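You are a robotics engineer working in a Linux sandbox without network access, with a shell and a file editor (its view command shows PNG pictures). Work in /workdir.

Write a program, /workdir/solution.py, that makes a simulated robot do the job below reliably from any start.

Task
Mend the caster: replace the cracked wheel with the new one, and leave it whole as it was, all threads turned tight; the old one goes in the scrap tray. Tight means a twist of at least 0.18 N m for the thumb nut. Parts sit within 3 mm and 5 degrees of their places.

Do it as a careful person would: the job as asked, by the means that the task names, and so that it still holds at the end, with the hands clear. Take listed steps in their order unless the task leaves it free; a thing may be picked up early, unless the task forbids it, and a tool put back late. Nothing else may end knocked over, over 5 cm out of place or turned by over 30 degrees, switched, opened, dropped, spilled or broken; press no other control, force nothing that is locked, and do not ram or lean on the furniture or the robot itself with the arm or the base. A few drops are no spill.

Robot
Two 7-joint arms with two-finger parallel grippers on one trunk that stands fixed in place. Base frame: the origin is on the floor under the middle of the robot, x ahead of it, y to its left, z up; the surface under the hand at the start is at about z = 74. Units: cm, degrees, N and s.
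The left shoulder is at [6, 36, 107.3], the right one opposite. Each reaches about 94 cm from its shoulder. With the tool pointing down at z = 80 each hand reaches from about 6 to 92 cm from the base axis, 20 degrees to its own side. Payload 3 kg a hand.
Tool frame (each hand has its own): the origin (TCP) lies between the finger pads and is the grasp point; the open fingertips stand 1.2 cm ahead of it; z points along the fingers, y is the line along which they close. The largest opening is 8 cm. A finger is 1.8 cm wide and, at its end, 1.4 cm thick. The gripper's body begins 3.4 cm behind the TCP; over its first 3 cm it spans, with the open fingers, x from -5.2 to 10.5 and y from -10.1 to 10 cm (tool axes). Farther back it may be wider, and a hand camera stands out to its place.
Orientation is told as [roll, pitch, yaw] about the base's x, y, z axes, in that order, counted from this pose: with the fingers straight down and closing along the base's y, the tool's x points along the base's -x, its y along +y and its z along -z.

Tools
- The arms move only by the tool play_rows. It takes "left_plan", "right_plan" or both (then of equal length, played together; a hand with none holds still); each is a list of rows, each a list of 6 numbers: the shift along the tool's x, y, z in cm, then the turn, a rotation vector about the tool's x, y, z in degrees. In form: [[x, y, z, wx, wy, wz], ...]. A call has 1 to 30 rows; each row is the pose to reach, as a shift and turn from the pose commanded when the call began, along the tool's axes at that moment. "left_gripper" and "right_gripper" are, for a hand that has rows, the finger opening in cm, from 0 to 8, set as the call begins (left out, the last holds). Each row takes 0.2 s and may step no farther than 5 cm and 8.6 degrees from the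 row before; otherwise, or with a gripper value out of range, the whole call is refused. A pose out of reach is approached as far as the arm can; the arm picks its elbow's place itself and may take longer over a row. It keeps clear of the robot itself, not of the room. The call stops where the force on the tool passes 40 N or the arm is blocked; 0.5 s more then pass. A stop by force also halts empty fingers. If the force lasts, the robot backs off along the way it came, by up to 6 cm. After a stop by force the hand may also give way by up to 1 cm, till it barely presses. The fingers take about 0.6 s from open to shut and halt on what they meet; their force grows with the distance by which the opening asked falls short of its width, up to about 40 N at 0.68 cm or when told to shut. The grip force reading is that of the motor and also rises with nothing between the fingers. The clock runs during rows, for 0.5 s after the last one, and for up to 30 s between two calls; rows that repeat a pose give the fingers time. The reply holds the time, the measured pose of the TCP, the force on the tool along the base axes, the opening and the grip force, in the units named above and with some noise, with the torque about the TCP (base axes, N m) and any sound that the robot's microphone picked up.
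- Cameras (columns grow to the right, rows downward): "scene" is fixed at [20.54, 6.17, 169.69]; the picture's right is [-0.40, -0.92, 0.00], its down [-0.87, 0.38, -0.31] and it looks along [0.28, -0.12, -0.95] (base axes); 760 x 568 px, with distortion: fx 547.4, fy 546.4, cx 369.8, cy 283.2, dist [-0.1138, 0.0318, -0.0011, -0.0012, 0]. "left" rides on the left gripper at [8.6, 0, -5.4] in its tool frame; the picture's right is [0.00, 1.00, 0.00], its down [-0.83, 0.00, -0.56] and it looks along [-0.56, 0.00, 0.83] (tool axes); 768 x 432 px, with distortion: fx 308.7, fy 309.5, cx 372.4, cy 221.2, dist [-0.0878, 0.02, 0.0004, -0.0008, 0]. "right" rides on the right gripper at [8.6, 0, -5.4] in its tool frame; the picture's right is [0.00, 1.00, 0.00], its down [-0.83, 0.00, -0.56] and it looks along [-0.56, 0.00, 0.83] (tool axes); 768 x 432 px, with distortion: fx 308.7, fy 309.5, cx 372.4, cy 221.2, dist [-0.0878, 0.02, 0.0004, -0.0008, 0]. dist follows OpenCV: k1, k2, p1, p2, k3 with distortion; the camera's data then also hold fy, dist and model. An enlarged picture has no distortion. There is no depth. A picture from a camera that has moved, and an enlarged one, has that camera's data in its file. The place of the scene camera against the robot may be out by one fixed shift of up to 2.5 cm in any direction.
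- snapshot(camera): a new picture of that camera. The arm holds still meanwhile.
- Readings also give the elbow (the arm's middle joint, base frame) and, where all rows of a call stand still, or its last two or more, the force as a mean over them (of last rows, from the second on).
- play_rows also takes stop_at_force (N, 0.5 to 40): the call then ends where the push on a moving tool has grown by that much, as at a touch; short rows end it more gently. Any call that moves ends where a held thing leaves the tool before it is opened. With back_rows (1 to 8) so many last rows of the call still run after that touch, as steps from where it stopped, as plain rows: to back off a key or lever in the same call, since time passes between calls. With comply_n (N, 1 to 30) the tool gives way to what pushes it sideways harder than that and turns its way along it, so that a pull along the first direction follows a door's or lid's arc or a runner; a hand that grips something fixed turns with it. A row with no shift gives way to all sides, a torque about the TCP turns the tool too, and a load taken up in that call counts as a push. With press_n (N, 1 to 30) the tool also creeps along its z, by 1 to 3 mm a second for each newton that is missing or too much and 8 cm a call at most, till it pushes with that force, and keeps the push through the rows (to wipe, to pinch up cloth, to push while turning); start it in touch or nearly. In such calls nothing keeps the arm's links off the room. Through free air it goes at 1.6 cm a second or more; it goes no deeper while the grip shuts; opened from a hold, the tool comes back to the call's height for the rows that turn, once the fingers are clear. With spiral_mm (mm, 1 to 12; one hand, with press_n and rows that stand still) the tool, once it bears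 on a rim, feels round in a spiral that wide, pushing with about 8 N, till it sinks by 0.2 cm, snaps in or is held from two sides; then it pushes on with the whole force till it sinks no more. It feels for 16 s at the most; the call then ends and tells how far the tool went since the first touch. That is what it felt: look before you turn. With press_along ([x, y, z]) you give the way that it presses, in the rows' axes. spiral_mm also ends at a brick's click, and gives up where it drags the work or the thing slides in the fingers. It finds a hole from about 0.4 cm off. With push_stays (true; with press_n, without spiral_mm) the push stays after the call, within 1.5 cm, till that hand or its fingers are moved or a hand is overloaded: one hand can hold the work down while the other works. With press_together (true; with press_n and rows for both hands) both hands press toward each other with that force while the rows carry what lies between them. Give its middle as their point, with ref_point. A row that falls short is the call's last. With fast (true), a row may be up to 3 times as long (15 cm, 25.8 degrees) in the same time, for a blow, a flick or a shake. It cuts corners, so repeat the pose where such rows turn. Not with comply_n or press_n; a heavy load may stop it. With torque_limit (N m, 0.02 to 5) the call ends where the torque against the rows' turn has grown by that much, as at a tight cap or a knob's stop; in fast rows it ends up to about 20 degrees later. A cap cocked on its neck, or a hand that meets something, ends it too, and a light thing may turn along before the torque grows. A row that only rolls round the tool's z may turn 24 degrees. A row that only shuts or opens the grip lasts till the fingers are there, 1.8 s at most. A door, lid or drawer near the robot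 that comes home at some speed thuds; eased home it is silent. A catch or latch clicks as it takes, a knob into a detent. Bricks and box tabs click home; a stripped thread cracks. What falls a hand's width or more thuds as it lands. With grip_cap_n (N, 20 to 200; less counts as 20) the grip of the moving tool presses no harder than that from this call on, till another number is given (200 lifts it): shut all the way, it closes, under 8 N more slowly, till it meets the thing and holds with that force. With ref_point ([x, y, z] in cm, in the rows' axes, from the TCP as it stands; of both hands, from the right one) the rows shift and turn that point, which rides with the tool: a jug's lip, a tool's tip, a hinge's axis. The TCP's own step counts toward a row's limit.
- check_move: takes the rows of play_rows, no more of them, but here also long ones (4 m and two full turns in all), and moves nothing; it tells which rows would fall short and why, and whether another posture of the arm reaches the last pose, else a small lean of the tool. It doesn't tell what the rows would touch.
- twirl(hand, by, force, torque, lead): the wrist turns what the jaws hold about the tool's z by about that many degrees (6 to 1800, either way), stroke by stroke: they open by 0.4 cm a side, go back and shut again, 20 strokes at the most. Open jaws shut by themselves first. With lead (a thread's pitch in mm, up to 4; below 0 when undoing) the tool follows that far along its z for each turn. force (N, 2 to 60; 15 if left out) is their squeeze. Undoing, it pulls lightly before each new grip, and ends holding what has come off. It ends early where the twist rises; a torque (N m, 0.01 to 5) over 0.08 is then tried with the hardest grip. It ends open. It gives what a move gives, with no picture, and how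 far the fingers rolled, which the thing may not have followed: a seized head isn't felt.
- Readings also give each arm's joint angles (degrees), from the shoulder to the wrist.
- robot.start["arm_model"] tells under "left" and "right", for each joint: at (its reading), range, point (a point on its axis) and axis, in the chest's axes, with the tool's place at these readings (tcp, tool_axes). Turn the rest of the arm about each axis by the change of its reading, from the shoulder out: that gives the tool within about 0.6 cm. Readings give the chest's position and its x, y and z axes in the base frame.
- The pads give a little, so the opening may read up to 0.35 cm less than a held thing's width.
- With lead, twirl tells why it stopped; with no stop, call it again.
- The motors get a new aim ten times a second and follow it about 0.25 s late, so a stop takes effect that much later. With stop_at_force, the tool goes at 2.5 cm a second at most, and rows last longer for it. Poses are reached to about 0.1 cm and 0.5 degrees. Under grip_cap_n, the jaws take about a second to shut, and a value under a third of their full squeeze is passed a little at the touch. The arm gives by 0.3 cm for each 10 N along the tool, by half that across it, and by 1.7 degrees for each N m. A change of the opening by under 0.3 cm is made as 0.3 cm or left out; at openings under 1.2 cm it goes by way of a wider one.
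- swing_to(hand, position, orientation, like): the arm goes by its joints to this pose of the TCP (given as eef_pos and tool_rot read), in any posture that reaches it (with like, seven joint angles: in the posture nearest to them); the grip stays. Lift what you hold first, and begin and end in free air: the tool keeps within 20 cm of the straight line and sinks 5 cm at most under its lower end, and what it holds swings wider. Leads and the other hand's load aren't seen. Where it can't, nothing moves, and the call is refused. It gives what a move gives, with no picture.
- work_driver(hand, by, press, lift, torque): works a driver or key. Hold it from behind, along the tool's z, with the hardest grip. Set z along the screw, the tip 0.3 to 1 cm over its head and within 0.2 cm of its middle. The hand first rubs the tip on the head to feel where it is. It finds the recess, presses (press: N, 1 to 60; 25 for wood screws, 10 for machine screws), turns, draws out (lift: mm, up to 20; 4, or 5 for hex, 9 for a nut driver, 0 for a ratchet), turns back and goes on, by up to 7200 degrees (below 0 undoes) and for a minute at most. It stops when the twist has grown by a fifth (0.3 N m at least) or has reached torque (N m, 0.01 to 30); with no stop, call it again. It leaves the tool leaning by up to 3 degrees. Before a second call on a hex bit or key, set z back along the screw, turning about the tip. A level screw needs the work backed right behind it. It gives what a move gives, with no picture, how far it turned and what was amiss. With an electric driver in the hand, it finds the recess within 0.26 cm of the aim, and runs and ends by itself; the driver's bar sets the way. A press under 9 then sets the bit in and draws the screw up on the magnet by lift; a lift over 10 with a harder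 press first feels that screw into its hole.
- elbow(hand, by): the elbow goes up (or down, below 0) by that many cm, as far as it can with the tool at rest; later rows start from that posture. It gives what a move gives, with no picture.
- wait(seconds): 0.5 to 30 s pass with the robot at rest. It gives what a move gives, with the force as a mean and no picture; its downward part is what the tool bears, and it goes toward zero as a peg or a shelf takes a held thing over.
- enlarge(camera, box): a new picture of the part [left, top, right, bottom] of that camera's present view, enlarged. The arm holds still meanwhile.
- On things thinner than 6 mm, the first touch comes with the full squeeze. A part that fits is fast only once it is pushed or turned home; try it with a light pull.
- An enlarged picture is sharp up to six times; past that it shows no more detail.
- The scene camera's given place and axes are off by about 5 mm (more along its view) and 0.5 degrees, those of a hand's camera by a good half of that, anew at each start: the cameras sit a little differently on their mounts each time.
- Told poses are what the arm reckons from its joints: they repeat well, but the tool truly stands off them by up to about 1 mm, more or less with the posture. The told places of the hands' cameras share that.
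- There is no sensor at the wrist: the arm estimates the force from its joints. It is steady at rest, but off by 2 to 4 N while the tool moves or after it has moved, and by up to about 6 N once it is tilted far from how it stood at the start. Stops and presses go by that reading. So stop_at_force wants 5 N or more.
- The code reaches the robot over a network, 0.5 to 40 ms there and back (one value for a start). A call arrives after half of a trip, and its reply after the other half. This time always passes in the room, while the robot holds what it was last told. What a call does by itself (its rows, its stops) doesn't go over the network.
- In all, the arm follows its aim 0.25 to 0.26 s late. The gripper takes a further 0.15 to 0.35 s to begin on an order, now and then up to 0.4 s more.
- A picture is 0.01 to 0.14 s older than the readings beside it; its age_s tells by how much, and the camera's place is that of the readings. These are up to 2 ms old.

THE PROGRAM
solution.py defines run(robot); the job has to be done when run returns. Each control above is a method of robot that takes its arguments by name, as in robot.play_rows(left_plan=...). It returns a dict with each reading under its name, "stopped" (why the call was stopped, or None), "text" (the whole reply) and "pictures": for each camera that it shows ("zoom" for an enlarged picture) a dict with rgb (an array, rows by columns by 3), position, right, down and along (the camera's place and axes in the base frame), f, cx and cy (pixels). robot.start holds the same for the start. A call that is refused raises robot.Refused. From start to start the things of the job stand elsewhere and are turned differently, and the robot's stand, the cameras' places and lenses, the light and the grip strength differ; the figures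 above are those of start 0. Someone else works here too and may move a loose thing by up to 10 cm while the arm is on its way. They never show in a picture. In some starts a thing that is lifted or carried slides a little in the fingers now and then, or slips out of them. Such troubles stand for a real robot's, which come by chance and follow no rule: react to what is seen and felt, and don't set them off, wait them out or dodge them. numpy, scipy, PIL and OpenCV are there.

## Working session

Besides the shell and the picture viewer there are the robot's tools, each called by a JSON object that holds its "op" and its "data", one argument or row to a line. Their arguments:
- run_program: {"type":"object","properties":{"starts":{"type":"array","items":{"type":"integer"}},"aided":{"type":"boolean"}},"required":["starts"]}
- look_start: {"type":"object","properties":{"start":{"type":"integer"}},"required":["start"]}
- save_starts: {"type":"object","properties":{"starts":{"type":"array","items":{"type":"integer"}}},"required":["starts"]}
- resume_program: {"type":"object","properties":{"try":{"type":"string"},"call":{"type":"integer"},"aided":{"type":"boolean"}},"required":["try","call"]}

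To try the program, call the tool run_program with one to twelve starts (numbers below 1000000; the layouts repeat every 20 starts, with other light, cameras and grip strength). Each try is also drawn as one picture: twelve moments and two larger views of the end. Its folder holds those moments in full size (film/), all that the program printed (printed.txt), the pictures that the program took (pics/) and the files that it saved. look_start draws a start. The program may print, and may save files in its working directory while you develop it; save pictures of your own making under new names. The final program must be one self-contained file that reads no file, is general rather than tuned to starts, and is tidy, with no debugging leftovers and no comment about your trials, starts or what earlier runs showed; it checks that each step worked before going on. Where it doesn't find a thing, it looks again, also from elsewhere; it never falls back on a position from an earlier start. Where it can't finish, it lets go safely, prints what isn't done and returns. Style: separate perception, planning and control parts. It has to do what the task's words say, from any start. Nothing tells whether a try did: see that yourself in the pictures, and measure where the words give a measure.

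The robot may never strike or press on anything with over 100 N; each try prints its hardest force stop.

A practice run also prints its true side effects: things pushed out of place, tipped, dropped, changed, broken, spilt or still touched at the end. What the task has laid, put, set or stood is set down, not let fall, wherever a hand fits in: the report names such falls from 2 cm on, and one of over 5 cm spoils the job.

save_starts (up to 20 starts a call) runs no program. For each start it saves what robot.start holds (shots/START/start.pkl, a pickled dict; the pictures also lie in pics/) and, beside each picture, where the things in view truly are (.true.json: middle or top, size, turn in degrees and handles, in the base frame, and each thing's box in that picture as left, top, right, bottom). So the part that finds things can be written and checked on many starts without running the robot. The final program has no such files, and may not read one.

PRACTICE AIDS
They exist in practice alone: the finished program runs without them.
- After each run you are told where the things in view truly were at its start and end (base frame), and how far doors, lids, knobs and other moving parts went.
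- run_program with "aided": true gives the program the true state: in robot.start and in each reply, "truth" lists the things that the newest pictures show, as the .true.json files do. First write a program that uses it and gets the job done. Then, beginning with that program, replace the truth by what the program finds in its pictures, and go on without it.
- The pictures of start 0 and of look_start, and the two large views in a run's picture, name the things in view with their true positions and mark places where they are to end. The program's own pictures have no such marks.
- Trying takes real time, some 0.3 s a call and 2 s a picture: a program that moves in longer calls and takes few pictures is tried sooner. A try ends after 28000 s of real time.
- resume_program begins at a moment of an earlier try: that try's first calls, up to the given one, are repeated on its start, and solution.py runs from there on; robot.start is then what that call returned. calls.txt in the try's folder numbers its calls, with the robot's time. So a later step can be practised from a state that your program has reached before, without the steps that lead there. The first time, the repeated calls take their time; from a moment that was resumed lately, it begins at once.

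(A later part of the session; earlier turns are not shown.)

```bash
cd /workdir && ls && wc -l src/*.py && cat build.sh && cat src/a_head.py src/b_models.py
```

```text
build.sh
dev.py
devlib.py
devlog.py
e1.py
e2.py
e3.py
e4.py
e5.py
e6.py
e7.py
e8.py
e9.py
fit1.py
fit2.py
fit3.py
fit4.py
fit5.py
lib0.py
lib1.py
mont.py
mshots.py
pics
runs
shots
solution.py
src
st1.py
start0
t1.py
t2.py
t3.py
t4.py
t5.py
t6.py
tmp
vis0.py
   95 src/a_head.py
  128 src/b_models.py
  334 src/c_percept.py
  132 src/d_plan.py
  111 src/e_control.py
  416 src/f_job.py
 1216 total
#!/bin/bash
cd /workdir; cat src/a_head.py src/b_models.py src/c_percept.py src/d_plan.py src/e_control.py src/f_job.py "$@" > solution.py; python3 -c "import ast;ast.parse(open('solution.py').read())"; wc -l solution.py
"""Mend the caster: swap its cracked wheel for the new one and tighten the thumb nut.

Lengths are in cm, angles in degrees. The file has five parts: geometry, models of the
things, perception, planning, control; the job itself comes last.
"""
from dataclasses import dataclass
from itertools import product

import cv2
import numpy as np
from scipy.ndimage import map_coordinates
from scipy.optimize import least_squares
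from scipy.spatial.transform import Rotation


class Trouble(Exception):
    """A step did not work."""


# ======================================================================================
# Geometry
# ======================================================================================

UP = np.array([0.0, 0.0, 1.0])


def turn(x=0.0, y=0.0, z=0.0):
    """The rotation matrix of a rotation vector."""
    return Rotation.from_rotvec([x, y, z], degrees=True).as_matrix()


def turn_vector(rot):
    return Rotation.from_matrix(rot).as_rotvec(degrees=True)


def wrap(angle, period=360.0):
    return (angle + period / 2) % period - period / 2


def grid(spans, step):
    """Offsets on a regular grid that reaches each span to both sides."""
    axes = [step * np.arange(-round(span / step), round(span / step) + 1) for span in spans]
    return np.stack(np.meshgrid(*axes), -1).reshape(-1, len(spans))


class Pose:
    """A place and an attitude. The hand's pose has z up along the hand, and x pointing
    away from the camera."""

    def __init__(self, pos, rot=None):
        self.pos = np.array(pos, float)
        self.rot = np.eye(3) if rot is None else rot

    @classmethod
    def at(cls, pos, yaw, pitch=0.0):
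        return cls(pos, turn(z=yaw) @ turn(y=pitch))

    def __matmul__(self, other):
        return Pose(self.apply(other.pos), self.rot @ other.rot)

    def apply(self, points):
        return np.asarray(points, float) @ self.rot.T + self.pos

    def inverse(self):
        return Pose(-self.rot.T @ self.pos, self.rot.T)

    def raised(self, height):
        return Pose(self.pos + height * UP, self.rot)

    def at_least(self, z):
        return self.raised(max(0.0, z - self.pos[2]))

    def is_near(self, other, distance, angle):
        return (np.linalg.norm(self.pos - other.pos) <= distance
                and np.linalg.norm(turn_vector(self.rot.T @ other.rot)) <= angle)

    def nudged(self, change):
        return Pose(self.pos + change[:3], turn(*change[3:]) @ self.rot)

    @property
    def yaw(self):
        """The twist about the vertical, apart from any lean."""
        rot = self.rot
        return np.degrees(np.arctan2(rot[1, 0] - rot[0, 1], rot[0, 0] + rot[1, 1]))

    @property
    def lean(self):
        """The turns about its own x and y that are left once the yaw is taken out."""
        return turn_vector(turn(z=-self.yaw) @ self.rot)[:2]

    @property
    def tilt(self):
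        return np.degrees(np.arccos(np.clip(self.rot[2, 2], -1, 1)))


# ======================================================================================
# Models: edges are rows of a point and its tangent
# ======================================================================================

def arc(radius, z, count, x=0.0, start=0.0, end=360.0):
    a = np.radians(start + (np.arange(count) + 0.5) / count * (end - start))
    return np.c_[x + radius * np.cos(a), radius * np.sin(a), np.full(count, z),
                 -np.sin(a), np.cos(a), np.zeros(count)]


def polyline(corners, z, spacing):
    """Edges along the straight lines through these (x, y) corners."""
    rows = []
    for start, end in zip(corners[:-1], corners[1:]):
        start, span = np.array([*start, z]), np.append(np.subtract(end, start), 0.0)
        count = max(1, round(np.linalg.norm(span) / spacing))
        along = (np.arange(count)[:, None] + 0.5) / count
        rows.append(np.c_[start + along * span, np.tile(span / np.linalg.norm(span), (count, 1))])
    return np.vstack(rows)


def rectangle(x0, x1, y0, y1, z, spacing):
    return polyline([(x0, y0), (x1, y0), (x1, y1), (x0, y1), (x0, y0)], z, spacing)


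def dodecagon(radius, z, spacing):
    a = np.radians(np.arange(13) * 30.0)
    return polyline(radius * np.c_[np.cos(a), np.sin(a)], z, spacing)


def tongue(length, z, spacing):
    """The rounded end and the two sides of a fork plate."""
    return np.vstack([arc(1.39, z, round(4.4 / spacing), start=-90, end=90),
                      polyline([(0, 1.39), (-length, 1.39)], z, spacing),
                      polyline([(0, -1.39), (-length, -1.39)], z, spacing)])


def placed(edges, pose):
    return np.c_[pose.apply(edges[:, :3]), edges[:, 3:] @ pose.rot.T]


@dataclass(frozen=True)
class Colour:
    """Lightness, greenness and warmth against the board's, and how much each may vary."""
    mean: tuple
    spread: tuple


@dataclass(frozen=True, eq=False)
class Part:
    """A loose part. Its frame lies in its underside, on the axis of the axle's hole."""
    name: str
    edges: np.ndarray  # crisp edges of the top face
    skin: np.ndarray   # points that show its colour
    colour: Colour
    box: tuple         # x from, x to, y from, y to, z from, z to
    grip: tuple        # where the TCP goes
    seat: float        # height of the underside over the board when it is in the caster
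    period: float      # it looks the same after this turn; 0 if it is round

    @property
    def width(self):
        return self.box[3] - self.box[2]

    @property
    def height(self):
        return self.box[5]

    @property
    def middle(self):
        return np.array([(self.box[0] + self.box[1]) / 2, 0.0, 0.0])


HUB = np.vstack([arc(1.3, 1.9, 48), arc(0.65, 1.9, 24)])
TYRE, WHEEL_BOX = arc(1.7, 1.75, 24)[:, :3], (-2.25, 2.25, -2.25, 2.25, 0, 1.9)
NEW_WHEEL = Part("new wheel", HUB, TYRE, Colour((-1.3, -0.1, 0.05), (0.45, 0.1, 0.16)),
                 WHEEL_BOX, (0, 0, 1.4), 4.4, 0)
OLD_WHEEL = Part("cracked wheel", HUB, TYRE, Colour((-0.4, -0.11, 0.55), (0.5, 0.07, 0.18)),
                 WHEEL_BOX, (0, 0, 1.4), 4.4, 0)
PLATE = Part("side plate",
             np.vstack([tongue(4.35, 0.9, 0.2), polyline([(-4.35, -1.39), (-4.35, 1.39)], 0.9, 0.2),
                        arc(0.355, 0.9, 16), arc(0.3, 0.9, 16, x=-3.6)]),
             arc(0.9, 0.9, 24, x=-1.8)[:, :3], Colour((-0.1, 0.03, 0.55), (0.7, 0.06, 0.22)),
             (-4.35, 1.39, -1.39, 1.39, 0, 0.9), (-1.5, 0, 1.4), 6.4, 360)
NUT = Part("thumb nut",
           np.vstack([dodecagon(1.2, 1.6, 0.2), dodecagon(1.35, 1.49, 0.2),
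                      dodecagon(0.438, 1.6, 0.11), dodecagon(0.334, 1.495, 0.09)]),
           arc(0.8, 1.6, 24)[:, :3], Colour((-0.3, 0.2, 1.15), (0.8, 0.12, 0.4)),
           (-1.3, 1.3, -1.3, 1.3, 0, 1.6), (0, 0, 1.45), 7.3, 30)
THREAD_PITCH_MM = 1.0
THREAD_LENGTH = 0.6  # how far the nut goes down from its first turn to its seat

# The caster's frame lies on the board under the axle, with x pointing away from the vise.
STUD_TIP = 8.2
STUD = arc(0.2, STUD_TIP, 20)
DOWEL = arc(0.14, 7.0, 12, x=-3.6)
STEP = polyline([(-4.3, 1.39), (-2.86, 1.39), (-2.86, -1.39), (-4.3, -1.39)], 6.33, 0.2)
LOWER_FORK = tongue(2.6, 4.3, 0.25)
VISE_COLOUR = Colour((-0.45, -0.09, -0.47), (0.6, 0.08, 0.15))
VISE_MIDDLE = np.array([-7.7, 0.7, 0.0])
VISE_OUTLINE = np.vstack([
    rectangle(-10.8, -4.7, -2.58, 2.58, 7.8, 0.4), LOWER_FORK[::2],
    rectangle(-13.5, -1.9, -6.05, 7.55, 0.5, 0.9), polyline([(-12.3, 9.25), (-4.7, 9.25)], 3.6, 0.6)])
VISE_BOXES = (
    (-13.5, -1.9, -6.1, 7.6, 0, 0.8), (-11.2, -5.2, -4.5, 4.5, 0, 5.7), (-11.2, -5.2, -4.5, 7.1, 0, 2.0),
    (-10.8, -4.4, -2.6, 2.6, 0, 7.8), (-9.6, -6.7, 4.4, 7.1, 0, 5.8), (-12.3, -4.7, 8.9, 9.6, 0, 4.0),
    (-8.9, -7.7, 7.0, 10.0, 0, 4.2), (-4.5, 1.4, -1.4, 1.4, 0, 7.3), (-0.4, 0.4, -0.4, 0.4, 0, STUD_TIP))


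def caster_edges(fitted):
    """What shows of the open caster with these parts in it."""
    if PLATE in fitted:
        return np.vstack([STUD, DOWEL, placed(PLATE.edges, Pose(PLATE.seat * UP))])
    return np.vstack([STUD, DOWEL, STEP, arc(1.3, NEW_WHEEL.seat + NEW_WHEEL.height, 32) if fitted else LOWER_FORK])


BOARD_Z = 74.9  # roughly; the true height is measured
BOARD_HALF = np.array([17.5, 45.0])
TRAY_HALF, TRAY_RIM, TRAY_FLOOR = 6.0, 2.2, 0.4

SHOULDER = np.array([6.0, 36.0])  # the left one
WRIST_OFFSET = 45.0               # the middle of the wrist's range is turned inward by this
FINGERTIP = 1.2
CAMERA_IN_HAND = np.array([-8.6, 0.0, 5.4])
HAND_BOXES = ((-2.2, 2.2, -10.1, 10.1, 3.4, 10), (2, 5.2, -2, 2, 4.4, 8.5), (-10.8, -2, -2.2, 2.2, 4.8, 8.5),
              (-5.5, 5.5, -5.5, 5.5, 9, 25))
```

```bash
cd /workdir && cat src/c_percept.py
```

```text
# ======================================================================================
# Perception
# ======================================================================================

class EdgeMap:
    """Colour gradients of a picture, each channel measured against its own grain."""

    def __init__(self, rgb, blur):
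        red, green, blue = np.sqrt(rgb.astype(np.float32) + 4).transpose(2, 0, 1)
        self.tensor = 0
        for channel in ((red + green + blue) / 3, red - green, (red + green) / 2 - blue):
            smooth = cv2.GaussianBlur(channel, (0, 0), blur)
            gx, gy = cv2.Sobel(smooth, cv2.CV_32F, 1, 0), cv2.Sobel(smooth, cv2.CV_32F, 0, 1)
            size = np.hypot(gx, gy)
            grain = np.median(size[size > 1e-4]) if size.max() > 1e-4 else 1.0
            self.tensor = self.tensor + np.stack([gx * gx, gx * gy, gy * gy]) / grain ** 2
        xx, xy, yy = self.tensor
        window = np.ones((2 * round(1.5 * blur) + 1,) * 2, np.uint8)
        energy = np.sqrt((xx + yy) * cv2.dilate(xx + yy, window)) + 16
        self.cos2, self.sin2 = (xx - yy) / energy, 2 * xy / energy

    def agreement(self, pixels, normals):
        """The mean fit, up to 1, of the picture's edges to a model's; pixels may be stacked."""
        height, width = self.cos2.shape
        col, row = np.rint(pixels[..., 0]).astype(int), np.rint(pixels[..., 1]).astype(int)
        inside = (col >= 0) & (col < width) & (row >= 0) & (row < height)
        index = np.where(inside, row * width + col, 0)
        nx, ny = normals.T
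        fit = self.cos2.ravel()[index] * (nx * nx - ny * ny) + self.sin2.ravel()[index] * 2 * nx * ny
        return (fit * inside).mean(-1)

    def offsets(self, pixels, normals, reach):
        """How far along each normal the likeliest edge lies; NaN where there is none."""
        steps = np.arange(-reach - 0.5, reach + 0.6, 0.5)
        at = pixels[:, None] + normals[:, None] * steps[:, None]
        xx, xy, yy = (map_coordinates(layer, [at[..., 1], at[..., 0]], order=1) for layer in self.tensor)
        nx, ny = normals[:, :1], normals[:, 1:]
        across = np.sqrt(np.maximum(xx * nx * nx + 2 * xy * nx * ny + yy * ny * ny, 0))
        before, here, after = across[:, :-2], across[:, 1:-1], across[:, 2:]
        peak = (here >= before) & (here > after) & (here > 3.5) & (here ** 2 > 0.8 * (xx + yy)[:, 1:-1])
        merit = peak * np.sqrt(here) * np.exp(-0.5 * (steps[1:-1] / (0.6 * reach)) ** 2)
        best = np.arange(len(pixels)), merit.argmax(1)
        bend = np.minimum(before[best] - 2 * here[best] + after[best], -1e-6)
        offset = steps[1:-1][best[1]] + 0.25 * (before[best] - after[best]) / bend
        return np.where(merit[best] > 0, offset, np.nan)


class View:
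    """A picture with its camera; mount is the camera's shift and turn from its told pose."""

    def __init__(self, picture, mount):
        self.rgb = picture["rgb"]
        left, _, right = np.linalg.svd(np.array([picture[k] for k in ("right", "down", "along")], float).T)
        self.told = Pose(picture["position"], left @ right)
        self.focal = np.array([picture["f"], picture.get("fy", picture["f"])])
        self.centre = np.array([picture["cx"], picture["cy"]])
        self.dist = picture.get("dist")
        self.maps = {}
        self.remount(mount)

    def remount(self, mount):
        self.camera = self.told @ Pose(mount[:3], turn(*mount[3:]))

    def project(self, points):
        local = (np.asarray(points, float) - self.camera.pos) @ self.camera.rot
        flat = local[..., :2] / np.maximum(local[..., 2:], 0.1)
        if self.dist is not None:
            k1, k2, p1, p2, k3 = self.dist
            x, y = flat[..., 0], flat[..., 1]
            r2 = np.minimum(x * x + y * y, 4.0)
            gain = 1 + r2 * (k1 + r2 * (k2 + r2 * k3))
            flat = np.stack([x * gain + 2 * p1 * x * y + p2 * (r2 + 2 * x * x),
                             y * gain + 2 * p2 * x * y + p1 * (r2 + 2 * y * y)], -1)
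        return flat * self.focal + self.centre

    def project_edges(self, edges):
        pixels = self.project(edges[:, :3])
        tangents = self.project(edges[:, :3] + 0.01 * edges[:, 3:]) - pixels
        tangents /= np.linalg.norm(tangents, axis=1, keepdims=True) + 1e-9
        return pixels, np.c_[tangents[:, 1], -tangents[:, 0]]

    def pixels_per_cm(self, point):
        return self.focal[0] / max((point - self.camera.pos) @ self.camera.rot[:, 2], 1.0)

    def edge_map(self, blur):
        blur = max(1.0, round(2 * blur) / 2)
        if blur not in self.maps:
            self.maps[blur] = EdgeMap(self.rgb, blur)
        return self.maps[blur]

    def box_round(self, points, margin):
        """A box in the picture, of the picture's shape, that holds these points with a margin."""
        size = np.array(self.rgb.shape[1::-1])
        pixels = self.project(points)
        half = np.ptp(pixels, axis=0) / 2 + margin * self.pixels_per_cm(points.mean(0))
        half = size / 2 * np.clip((2 * half / size).max(), 1 / 6, 1)
        middle = np.clip((pixels.min(0) + pixels.max(0)) / 2, half, size - half)
        return [int(value) for value in (*(middle - half), *(middle + half))]

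    def colours(self, points):
        """Lightness, greenness and warmth (logs and log ratios) at these points; NaN out of view."""
        pixels = self.project(points).astype(np.float32).reshape(-1, points.shape[-2], 2)
        smooth = cv2.GaussianBlur(self.rgb.astype(np.float32), (0, 0), 1.0)
        rgb = cv2.remap(smooth, pixels, None, cv2.INTER_LINEAR, borderValue=(np.nan,) * 3)
        red, green, blue = np.moveaxis(np.log(rgb.reshape(points.shape) + 2.0), -1, 0)
        return np.stack([(red + green + blue) / 3, green - (red + blue) / 2, red - blue], -1)


class FlatMap:
    """A view's colours laid out on a level plane over the work place."""

    STEP = 0.25

    def __init__(self, view, z):
        x, y = np.meshgrid(np.arange(10, 110, self.STEP), np.arange(-75, 75, self.STEP))
        self.points = np.stack([x, y, np.full_like(x, z)], -1)
        self.colours = view.colours(self.points)

    def blurred(self, layer, sigma):
        return cv2.GaussianBlur(layer.astype(np.float32), (0, 0), sigma / self.STEP)

    def peak(self, layer):
        return self.points.reshape(-1, 3)[layer.argmax()]

    def distances(self, point):
        return np.linalg.norm((self.points - point)[..., :2], axis=-1)

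    def largest_patch(self, mask):
        """The points of the mask's largest patch, once specks are gone."""
        count, labels, stats, _ = cv2.connectedComponentsWithStats((self.blurred(mask, 0.5) > 0.6).astype(np.uint8))
        if count < 2:
            return np.zeros((0, 3))
        return self.points[labels == 1 + stats[1:, cv2.CC_STAT_AREA].argmax()]


def outline_of(points):
    """The pose and the half sizes of the least rectangle round the points; x is its short side."""
    centre, size, angle = cv2.minAreaRect(points[:, :2].astype(np.float32))
    return Pose.at([*centre, points[0, 2]], wrap(angle + 90 * (size[0] > size[1]), 180)), np.sort(size) / 2


@dataclass
class Board:
    pose: Pose  # the middle of its top; x points away from the robot
    colour: np.ndarray

    @property
    def z(self):
        return self.pose.pos[2]

    def margin(self, points):
        """How far inside the board's edge these points lie."""
        return (BOARD_HALF - np.abs(self.pose.inverse().apply(points)[..., :2])).min(-1)

    def room_behind(self, points):
        """How far in front of the board's far edge these points lie."""
        return BOARD_HALF[0] - self.pose.inverse().apply(points)[..., 0]

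    def likeness(self, colours, colour):
        """From 0 to 1, how well these colours go with a thing's."""
        misses = (colours - self.colour - colour.mean) / colour.spread
        return np.nan_to_num(np.exp(-0.5 * (misses ** 2).sum(-1)))


@dataclass
class Fit:
    pose: Pose
    support: float  # the share of the model's edges that the picture shows


def search(view, edges, centre, attitudes, offsets, step):
    """The best pose among all these attitudes and offsets (about step apart), and its score."""
    edge_map = view.edge_map(0.55 * step * view.pixels_per_cm(centre))
    best_pose, best_score = None, -np.inf
    for rot in attitudes:
        model = placed(edges, Pose(centre, rot))
        scores = edge_map.agreement(view.project(model[:, :3] + offsets[:, None]), view.project_edges(model)[1])
        if scores.max() > best_score:
            best_pose, best_score = Pose(centre + offsets[scores.argmax()], rot), scores.max()
    return best_pose, best_score


def match(view, model, reach):
    """For a placed model: which edges the picture shows within reach, where, and their normals."""
    pixels, normals = view.project_edges(model)
    offsets = view.edge_map(1.5).offsets(pixels, normals, reach)
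    seen = ~np.isnan(offsets)
    return seen, pixels[seen] + normals[seen] * offsets[seen, None], normals[seen]


def misfit(view, model, matches):
    seen, pixels, normals = matches
    return ((view.project(model[seen, :3]) - pixels) * normals).sum(1)


def refine(view, edges, pose, slack, reaches=(9, 6, 4, 3, 2)):
    """Pull a model onto the picture's edges; slack tells how far each of six freedoms may go."""
    change, slack = np.zeros(6), np.array(slack, float)
    for reach in reaches:
        matches = match(view, placed(edges, pose.nudged(change * slack)), reach)
        change = least_squares(
            lambda c: np.r_[misfit(view, placed(edges, pose.nudged(c * slack)), matches), c],
            change, loss="soft_l1", f_scale=reach / 3, max_nfev=12).x
    pose = pose.nudged(change * slack)
    return Fit(pose, match(view, placed(edges, pose), 2)[0].mean())


def yaws_about(yaw, span, step):
    return [turn(z=yaw + offset) for offset in grid([span], step)[:, 0]]


def fit_level(view, edges, guess, span, height_span=0.0, yaw_span=0.0):
    """Fit a thing that lies level, within these spans of a guess."""
    middle = Pose(edges[:, :3].mean(0))
    edges, guess = placed(edges, middle.inverse()), guess @ middle
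    sight = guess.pos - view.camera.pos
    axes = np.array([[1, 0, 0], [0, 1, 0], sight / sight[2]])
    yaw_step = np.degrees(0.16 / np.hypot(*edges[:, :2].T).max())
    fine = grid([0.15, 0.15, 0.1 if height_span else 0], 0.05) * [1, 1, 3]
    fits = []
    for rise in grid([height_span], 0.6)[:, 0]:
        pose, _ = search(view, edges[::2], guess.pos + rise * axes[2], yaws_about(guess.yaw, yaw_span, yaw_step),
                         grid([span, span, 0], 0.14) @ axes, 0.14)
        pose, _ = search(view, edges, pose.pos, yaws_about(pose.yaw, min(yaw_span, yaw_step), yaw_step / 2),
                         fine @ axes, 0.05)
        fits.append(refine(view, edges, pose, (1, 1, height_span, 0, 0, 10 if yaw_span else 0)))
    best = max(fits, key=lambda fit: fit.support)
    return Fit(best.pose @ middle.inverse(), best.support)


def fit_part(view, part, guess, span, height_span=0.6):
    return fit_level(view, part.edges, guess, span, height_span, part.period / 2)


def fit_caster(view, guess, fitted):
    """Fit the open caster, with these parts in it; the stud's tip has the last word on its place."""
    fit = fit_level(view, caster_edges(fitted), guess, 1.2, 0, 6)
    stud = refine(view, STUD, fit.pose, (0.3, 0.3, 0, 0, 0, 0), reaches=(5, 3, 2))
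    return Fit(stud.pose if stud.support > 0.7 else fit.pose, fit.support)


def fit_held(view, part, hand, expected):
    """Fit a part between the jaws, where it may have slid or tipped from its expected pose."""
    pose = hand @ expected
    for tip_span, tip_step, span, step in ((20, 5, 0.9, 0.1), (4, 1, 0.15, 0.04)):
        tips = [turn(*(angle * hand.rot[:, 1])) @ pose.rot for angle in grid([tip_span], tip_step)[:, 0]]
        pose, _ = search(view, part.edges, pose.pos, tips, grid([span, 0.1, span], step) @ hand.rot.T, step)
    return refine(view, part.edges, pose, (0.3, 0.3, 0.3, 3, 3, 3), reaches=(9, 6, 4, 3))


def solve_mount(views, part, fits):
    """The one mount of the camera, and the one place of the part, that suit all these fits."""
    matches = [match(view, placed(part.edges, fit.pose), 2) for view, fit in zip(views, fits)]

    def residuals(unknowns):
        rows = [unknowns[:6] / 0.3]
        for view, fit, found in zip(views, fits, matches):
            view.remount(unknowns[:6])
            rows.append(misfit(view, placed(part.edges, Pose(unknowns[6:], fit.pose.rot)), found) / 3)
        return np.concatenate(rows)

    result = least_squares(residuals, np.r_[np.zeros(6), fits[0].pose.pos], loss="soft_l1")
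    return result.x[:6], Pose(result.x[6:], fits[0].pose.rot), 3 * np.median(np.abs(result.fun))


def calibrate(views, part, guess):
    """The camera's mount and a part's pose, from views of it from several sides; None if they disagree."""
    for span, height_span in ((1.6, 1.2), (0.2, 0.2)):
        fits = [fit_part(view, part, guess, span, height_span) for view in views]
        good = [(view, fit) for view, fit in zip(views, fits) if fit.support > 0.7]
        if len(good) < 4:
            return None
        mount, guess, scatter = solve_mount([view for view, _ in good], part, [fit for _, fit in good])
        for view in views:
            view.remount(mount)
    return (mount, guess) if scatter < 1.5 else None


def find_board(view):
    flat = FlatMap(view, BOARD_Z)
    _, green, warm = np.moveaxis(flat.colours, -1, 0)
    seed = flat.largest_patch((green > 0.085) & (np.abs(warm + 0.07) < 0.25))
    if len(seed) < 1000:
        return None
    colour = np.nanmedian(view.colours(seed[::len(seed) // 500]), axis=0)
    patch = flat.largest_patch((np.abs(green - colour[1]) < 0.045) & (np.abs(warm - colour[2]) < 0.17))
    pose, half = outline_of(patch)
    return Board(pose, colour) if np.all(np.abs(half - BOARD_HALF) < (1.5, 3.0)) else None


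def find_tray(view, board):
    flat = FlatMap(view, board.z + TRAY_RIM)
    patch = flat.largest_patch((flat.colours[..., 1] < board.colour[1] - 0.28) & (board.margin(flat.points) > -12))
    if len(patch) < 100:
        return None
    pose, half = outline_of(patch)
    return pose.raised(-TRAY_RIM) if np.all(np.abs(half - TRAY_HALF - 0.3) < 1.1) else None


def find_vise(view, board):
    """Roughly the middle of the blue vise."""
    flat = FlatMap(view, board.z)
    blue = flat.blurred((board.likeness(flat.colours, VISE_COLOUR) > 0.15) & (board.margin(flat.points) > -3), 0.4)
    patch = flat.points[(blue > 0.7) & (flat.distances(flat.peak(flat.blurred(blue, 6))) < 13)]
    return outline_of(patch)[0].pos if len(patch) > 400 else None


def fit_vise(view, middle):
    """Roughly the caster's pose, from the outline of the vise that holds it."""
    outline = placed(VISE_OUTLINE, Pose(-VISE_MIDDLE))
    pose, _ = search(view, outline, middle, yaws_about(0, 180, 3), grid([4.8, 4.8, 0], 0.4), 0.4)
    pose, _ = search(view, outline, pose.pos, yaws_about(pose.yaw, 4, 1), grid([0.6, 0.6, 0], 0.15), 0.15)
    return refine(view, VISE_OUTLINE, pose @ Pose(-VISE_MIDDLE), (1, 1, 0, 0, 0, 5), reaches=(6, 4, 3))


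def find_spots(view, board, part, count=4):
    """The places on the board or close by it where the part's colour stands out most."""
    flat = FlatMap(view, board.z + part.height)
    likeness = board.likeness(flat.colours, part.colour)
    merit = flat.blurred(likeness, part.width / 3) - 2.2 * flat.blurred(likeness, 1.2 * part.width)
    merit *= np.interp(board.margin(flat.points), (-20, -15, -3, 0), (0, 0.3, 0.4, 1))
    merit[board.room_behind(flat.points) < -3] = 0
    spots = []
    while len(spots) < count and merit.max() > 0.03:
        spots.append(flat.peak(merit) - part.height * UP)
        merit[flat.distances(spots[-1]) < 3.0] = 0
    return spots


def looks_like(view, board, part, fit):
    colour = np.median(view.colours(fit.pose.apply(part.skin)), axis=0)
    return fit.support > 0.6 and board.likeness(colour, part.colour) > 0.01
```

```bash
cd /workdir && cat src/d_plan.py src/e_control.py
```

```text
# ======================================================================================
# Planning: obstacles are pairs of a pose and a box
# ======================================================================================

SIDES = {"left": 1, "right": -1}
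TRAVEL_HEIGHT = 11.6  # of the TCP over the board: the fingers clear the nut on its stud
CARRY_GAP = 1.0       # between a carried part and the stud's tip
WRIST_RANGE = 145.0


def shoulder(side):
    return SHOULDER * (1, SIDES[side])


def heading(side, pos):
    x, y = pos[:2] - shoulder(side)
    return np.degrees(np.arctan2(y, x))


def resting_yaw(side, pos):
    """The hand's yaw there with the wrist in the middle of its range."""
    return heading(side, pos) - SIDES[side] * WRIST_OFFSET


def wrist_angle(side, hand):
    return wrap(hand.yaw - resting_yaw(side, hand.pos))


def is_within_reach(side, point):
    return np.linalg.norm(point[:2] - shoulder(side)) < 77


def is_handy(side, hand):
    """Whether the arm gets there with ease."""
    return 28 < np.linalg.norm(hand.pos[:2] - shoulder(side)) < 74 and abs(wrist_angle(side, hand)) < WRIST_RANGE


def box_points(box, spacing):
    """Points on the faces of a box."""
    low, high = box[::2], box[1::2]
    axes = [np.linspace(a, b, int((b - a) / spacing) + 2) for a, b in zip(low, high)]
    points = np.stack(np.meshgrid(*axes), -1).reshape(-1, 3)
    return points[((points == low) | (points == high)).any(1)]


def hand_points(opening):
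    half = opening / 2
    finger = np.vstack([box_points((-0.9, 0.9, half, half + 1.4, -FINGERTIP, 0.8), 0.5),
                        box_points((-1.1, 1.1, half, half + 2.6, 0.8, 3.4), 0.8)])
    return np.vstack([finger, finger * (1, -1, 1)] + [box_points(box, 1.2) for box in HAND_BOXES])


def clearance(points, obstacles):
    """The least distance of the points from the obstacles; below 0 if they reach into one."""
    least = np.inf
    for pose, box in obstacles:
        local = pose.inverse().apply(points)
        outside = np.maximum(box[::2] - local, local - box[1::2])
        least = min(least, (np.linalg.norm(np.maximum(outside, 0), axis=1) + np.minimum(outside.max(1), 0)).min())
    return least


def leaflet_space(board):
    """The leaflet leans back from just behind the board, so the hand keeps out of there."""
    return board.pose @ Pose.at([BOARD_HALF[0] + 1.0, 0, -1], 0, 18), (0, 30, -60, 60, -10, 30)


def tray_walls(tray):
    wall = (TRAY_HALF - 0.4, TRAY_HALF, -TRAY_HALF, TRAY_HALF, 0, TRAY_RIM)
    return [(tray @ Pose.at(np.zeros(3), yaw), wall) for yaw in (0, 90, 180, 270)]


def turning_place(board, hand):
    """The nearest pose at which the hand can swing round without meeting the leaflet."""
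    return Pose(hand.pos - max(0.0, 8.0 - board.room_behind(hand.pos)) * board.pose.rot[:, 0], hand.rot)


def viewpoint(target, yaw, pitch, distance, off_axis):
    """The hand's pose from which the camera has the target at this distance and angle."""
    sight = distance * turn(y=-off_axis) @ -UP
    return Pose.at(target, yaw, pitch) @ Pose(-CAMERA_IN_HAND - sight)


def calibration_views(target, yaw):
    return [viewpoint(target, yaw + swing, pitch, distance, off_axis) for swing, pitch, distance, off_axis in (
        (0, 0, 20, 25), (0, 0, 13, 42), (-80, 0, 13, 42), (80, 0, 13, 42), (0, 22, 15, 25), (0, -15, 15, 40))]


def grip_pose(part, pose, yaw, pitch=0.0):
    """The hand on a lying part, with the fingertips just off what it lies on."""
    sag = FINGERTIP * (np.cos(np.radians(pitch)) - 1) + 0.9 * abs(np.sin(np.radians(pitch)))
    return Pose.at(pose.apply(part.grip) + sag * UP, yaw, pitch)


def plan_grips(side, part, pose, obstacles):
    """The hand's poses and openings for taking a part, the roomiest and straightest first."""
    if part is PLATE:
        yaws = {pose.yaw + 180: 0.0, pose.yaw: 0.8}
    else:
        step = part.period or 10
        yaws = dict.fromkeys(pose.yaw + np.arange(step / 2, 360, step), 0.0)
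    options = []
    for spare, spare_cost in ((2.0, 0.0), (0.9, 0.7)):
        points = hand_points(part.width + spare)
        for (yaw, cost), pitch in product(yaws.items(), (0, 12, 25, -12, -25)):
            hand = grip_pose(part, pose, yaw, pitch)
            roll = abs(wrist_angle(side, hand))
            room = clearance(hand.apply(points), obstacles) if roll < WRIST_RANGE else 0.0
            if room > 0.15:
                merit = min(room, 1.5) - cost - spare_cost - (0.8 + abs(pitch) / 100) * bool(pitch) - roll / 1000
                options.append((merit, hand, part.width + spare))
    return [option[1:] for option in sorted(options, key=lambda option: -option[0])]


def plan_parking(side, taker, part, in_hand, board, caster, obstacles):
    """Free places on the board, nearest to the axle first, where one arm can lay the part down
    and the taker can grip it straight."""
    spots = board.pose.apply(grid([*(BOARD_HALF - 6), 0], 1.5))
    points = hand_points(part.width + 2.0)
    for spot in spots[np.argsort(np.linalg.norm(spots - caster.apply([3, 0, 0]), axis=1))]:
        if clearance(spot[None], obstacles) < 6.0:
            continue
        for swing in (0, -45, 45, -90, 90):
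            yaw = caster.yaw + 180 + swing
            pose = Pose.at(spot, yaw + in_hand.yaw) @ Pose(-part.middle)
            hands = ((side, pose @ in_hand.inverse()),
                     (taker, grip_pose(part, pose, pose.yaw + 180 if part is PLATE else yaw)))
            if all(is_handy(arm, hand) and clearance(hand.apply(points), obstacles) > 1.6 for arm, hand in hands):
                return pose
    raise Trouble(f"there is no free place for the {part.name}")


# ======================================================================================
# Control
# ======================================================================================

class Arm:
    """One arm with its gripper and camera. All poses are the hand's."""

    TOOL = np.diag([-1.0, 1.0, -1.0])  # from the hand's axes to the tool's
    ROWS_PER_CALL = 20

    def __init__(self, robot, side):
        self.robot, self.side = robot, side
        self.mount = np.zeros(6)
        self.reply = robot.start
        self.aim = self.pose
        self.viewer = View(robot.start["pictures"][side], self.mount)
        self.camera_in_hand = self.pose.inverse() @ self.viewer.told

    def reading(self, name):
        return self.reply[f"{self.side}_{name}"]

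    @property
    def pose(self):
        return Pose(self.reading("eef_pos"),
                    Rotation.from_euler("xyz", self.reading("tool_rot"), degrees=True).as_matrix())

    @property
    def opening(self):
        return self.reading("gripper_width")

    def route(self, goals, step, turn_step):
        """Poses at short steps through the goals; the wrist never turns through its stop."""
        start, poses = self.aim, []
        near = heading(self.side, start.pos) + SIDES[self.side] * self.reading("joint angles")[6]
        start_yaw = near + wrap(start.yaw - near)
        for goal in goals:
            yaw = resting_yaw(self.side, goal.pos) + wrist_angle(self.side, goal)
            begin, end = np.r_[start.pos, start.lean, start_yaw], np.r_[goal.pos, goal.lean, yaw]
            count = max(np.linalg.norm((end - begin)[:3]) / step, np.linalg.norm((end - begin)[3:]) / turn_step)
            for x, y, z, roll, pitch, twist in np.linspace(begin, end, max(1, int(np.ceil(count))) + 1)[1:]:
                poses.append(Pose([x, y, z], turn(z=twist) @ turn(roll, pitch)))
            start, start_yaw = goal, yaw
        return poses

    def plan(self, poses):
        steps = [self.aim.inverse() @ pose for pose in poses]
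        return {f"{self.side}_plan": [[*map(float, self.TOOL @ s.pos), *map(float, self.TOOL @ turn_vector(s.rot))]
                                      for s in steps]}

    def note(self, reply, aim=None):
        """Keep a reply, and the pose now commanded: the measured one unless the aim was reached."""
        self.reply = reply
        reached = aim is not None and not reply["stopped"] and aim.is_near(self.pose, 0.25, 1.2)
        self.aim = aim if reached else self.pose

    def reaches(self, goal):
        rows = self.plan(self.route([goal], 40, 60))
        return "fall short" not in self.robot.check_move(**rows)["text"]

    def play(self, poses, opening=None, **options):
        """Run through the poses; returns why the arm stopped early, or None."""
        if opening is not None:
            options[f"{self.side}_gripper"] = float(opening)
        for first in range(0, len(poses), self.ROWS_PER_CALL):
            batch = poses[first:first + self.ROWS_PER_CALL]
            self.note(self.robot.play_rows(**self.plan(batch), **options), batch[-1])
            if "out of reach" in self.reply["text"]:
                return "out of reach"
            if self.reply["stopped"]:
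                return self.reply["stopped"]
        return None

    def move(self, *goals, opening=None, step=3.0):
        """Move through free air and come to rest."""
        poses = self.route(goals, step, 7.5)
        stop = self.play(poses + poses[-1:] * 2, opening)
        if stop:
            raise Trouble(f"the {self.side} arm stopped: {stop}")

    def feel_to(self, goal, force, step=0.15):
        """Move slowly until the goal or a touch; returns whether the goal was reached."""
        return self.play(self.route([goal], step, 2), stop_at_force=force) is None

    def sink_to(self, goal, force, slow=np.inf):
        """Feel straight down to the goal, the last stretch slowly."""
        if goal.pos[2] + slow < self.aim.pos[2] and not self.feel_to(goal.raised(slow), force, step=0.45):
            return False
        return self.feel_to(goal, force)

    def feel_round(self, force):
        """Press down lightly and search in a small spiral for the hole."""
        self.note(self.robot.play_rows(**self.plan([self.aim] * 5), press_n=force, spiral_mm=3))

    def set_jaws(self, opening):
        self.play([self.aim] * 3, opening)

    def twirl(self, by, **options):
        self.note(self.robot.twirl(hand=self.side, by=by, lead=float(np.sign(by)) * THREAD_PITCH_MM, **options))
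        return self.reply["stopped"]

    def look(self):
        return View(self.robot.snapshot(camera=self.side)["pictures"][self.side], self.mount)

    def zoom(self, points, margin):
        """An enlarged picture that holds these points with a margin round them."""
        self.viewer.told = self.pose @ self.camera_in_hand
        self.viewer.remount(self.mount)
        box = self.viewer.box_round(points, margin)
        return View(self.robot.enlarge(camera=self.side, box=box)["pictures"]["zoom"], self.mount)
```

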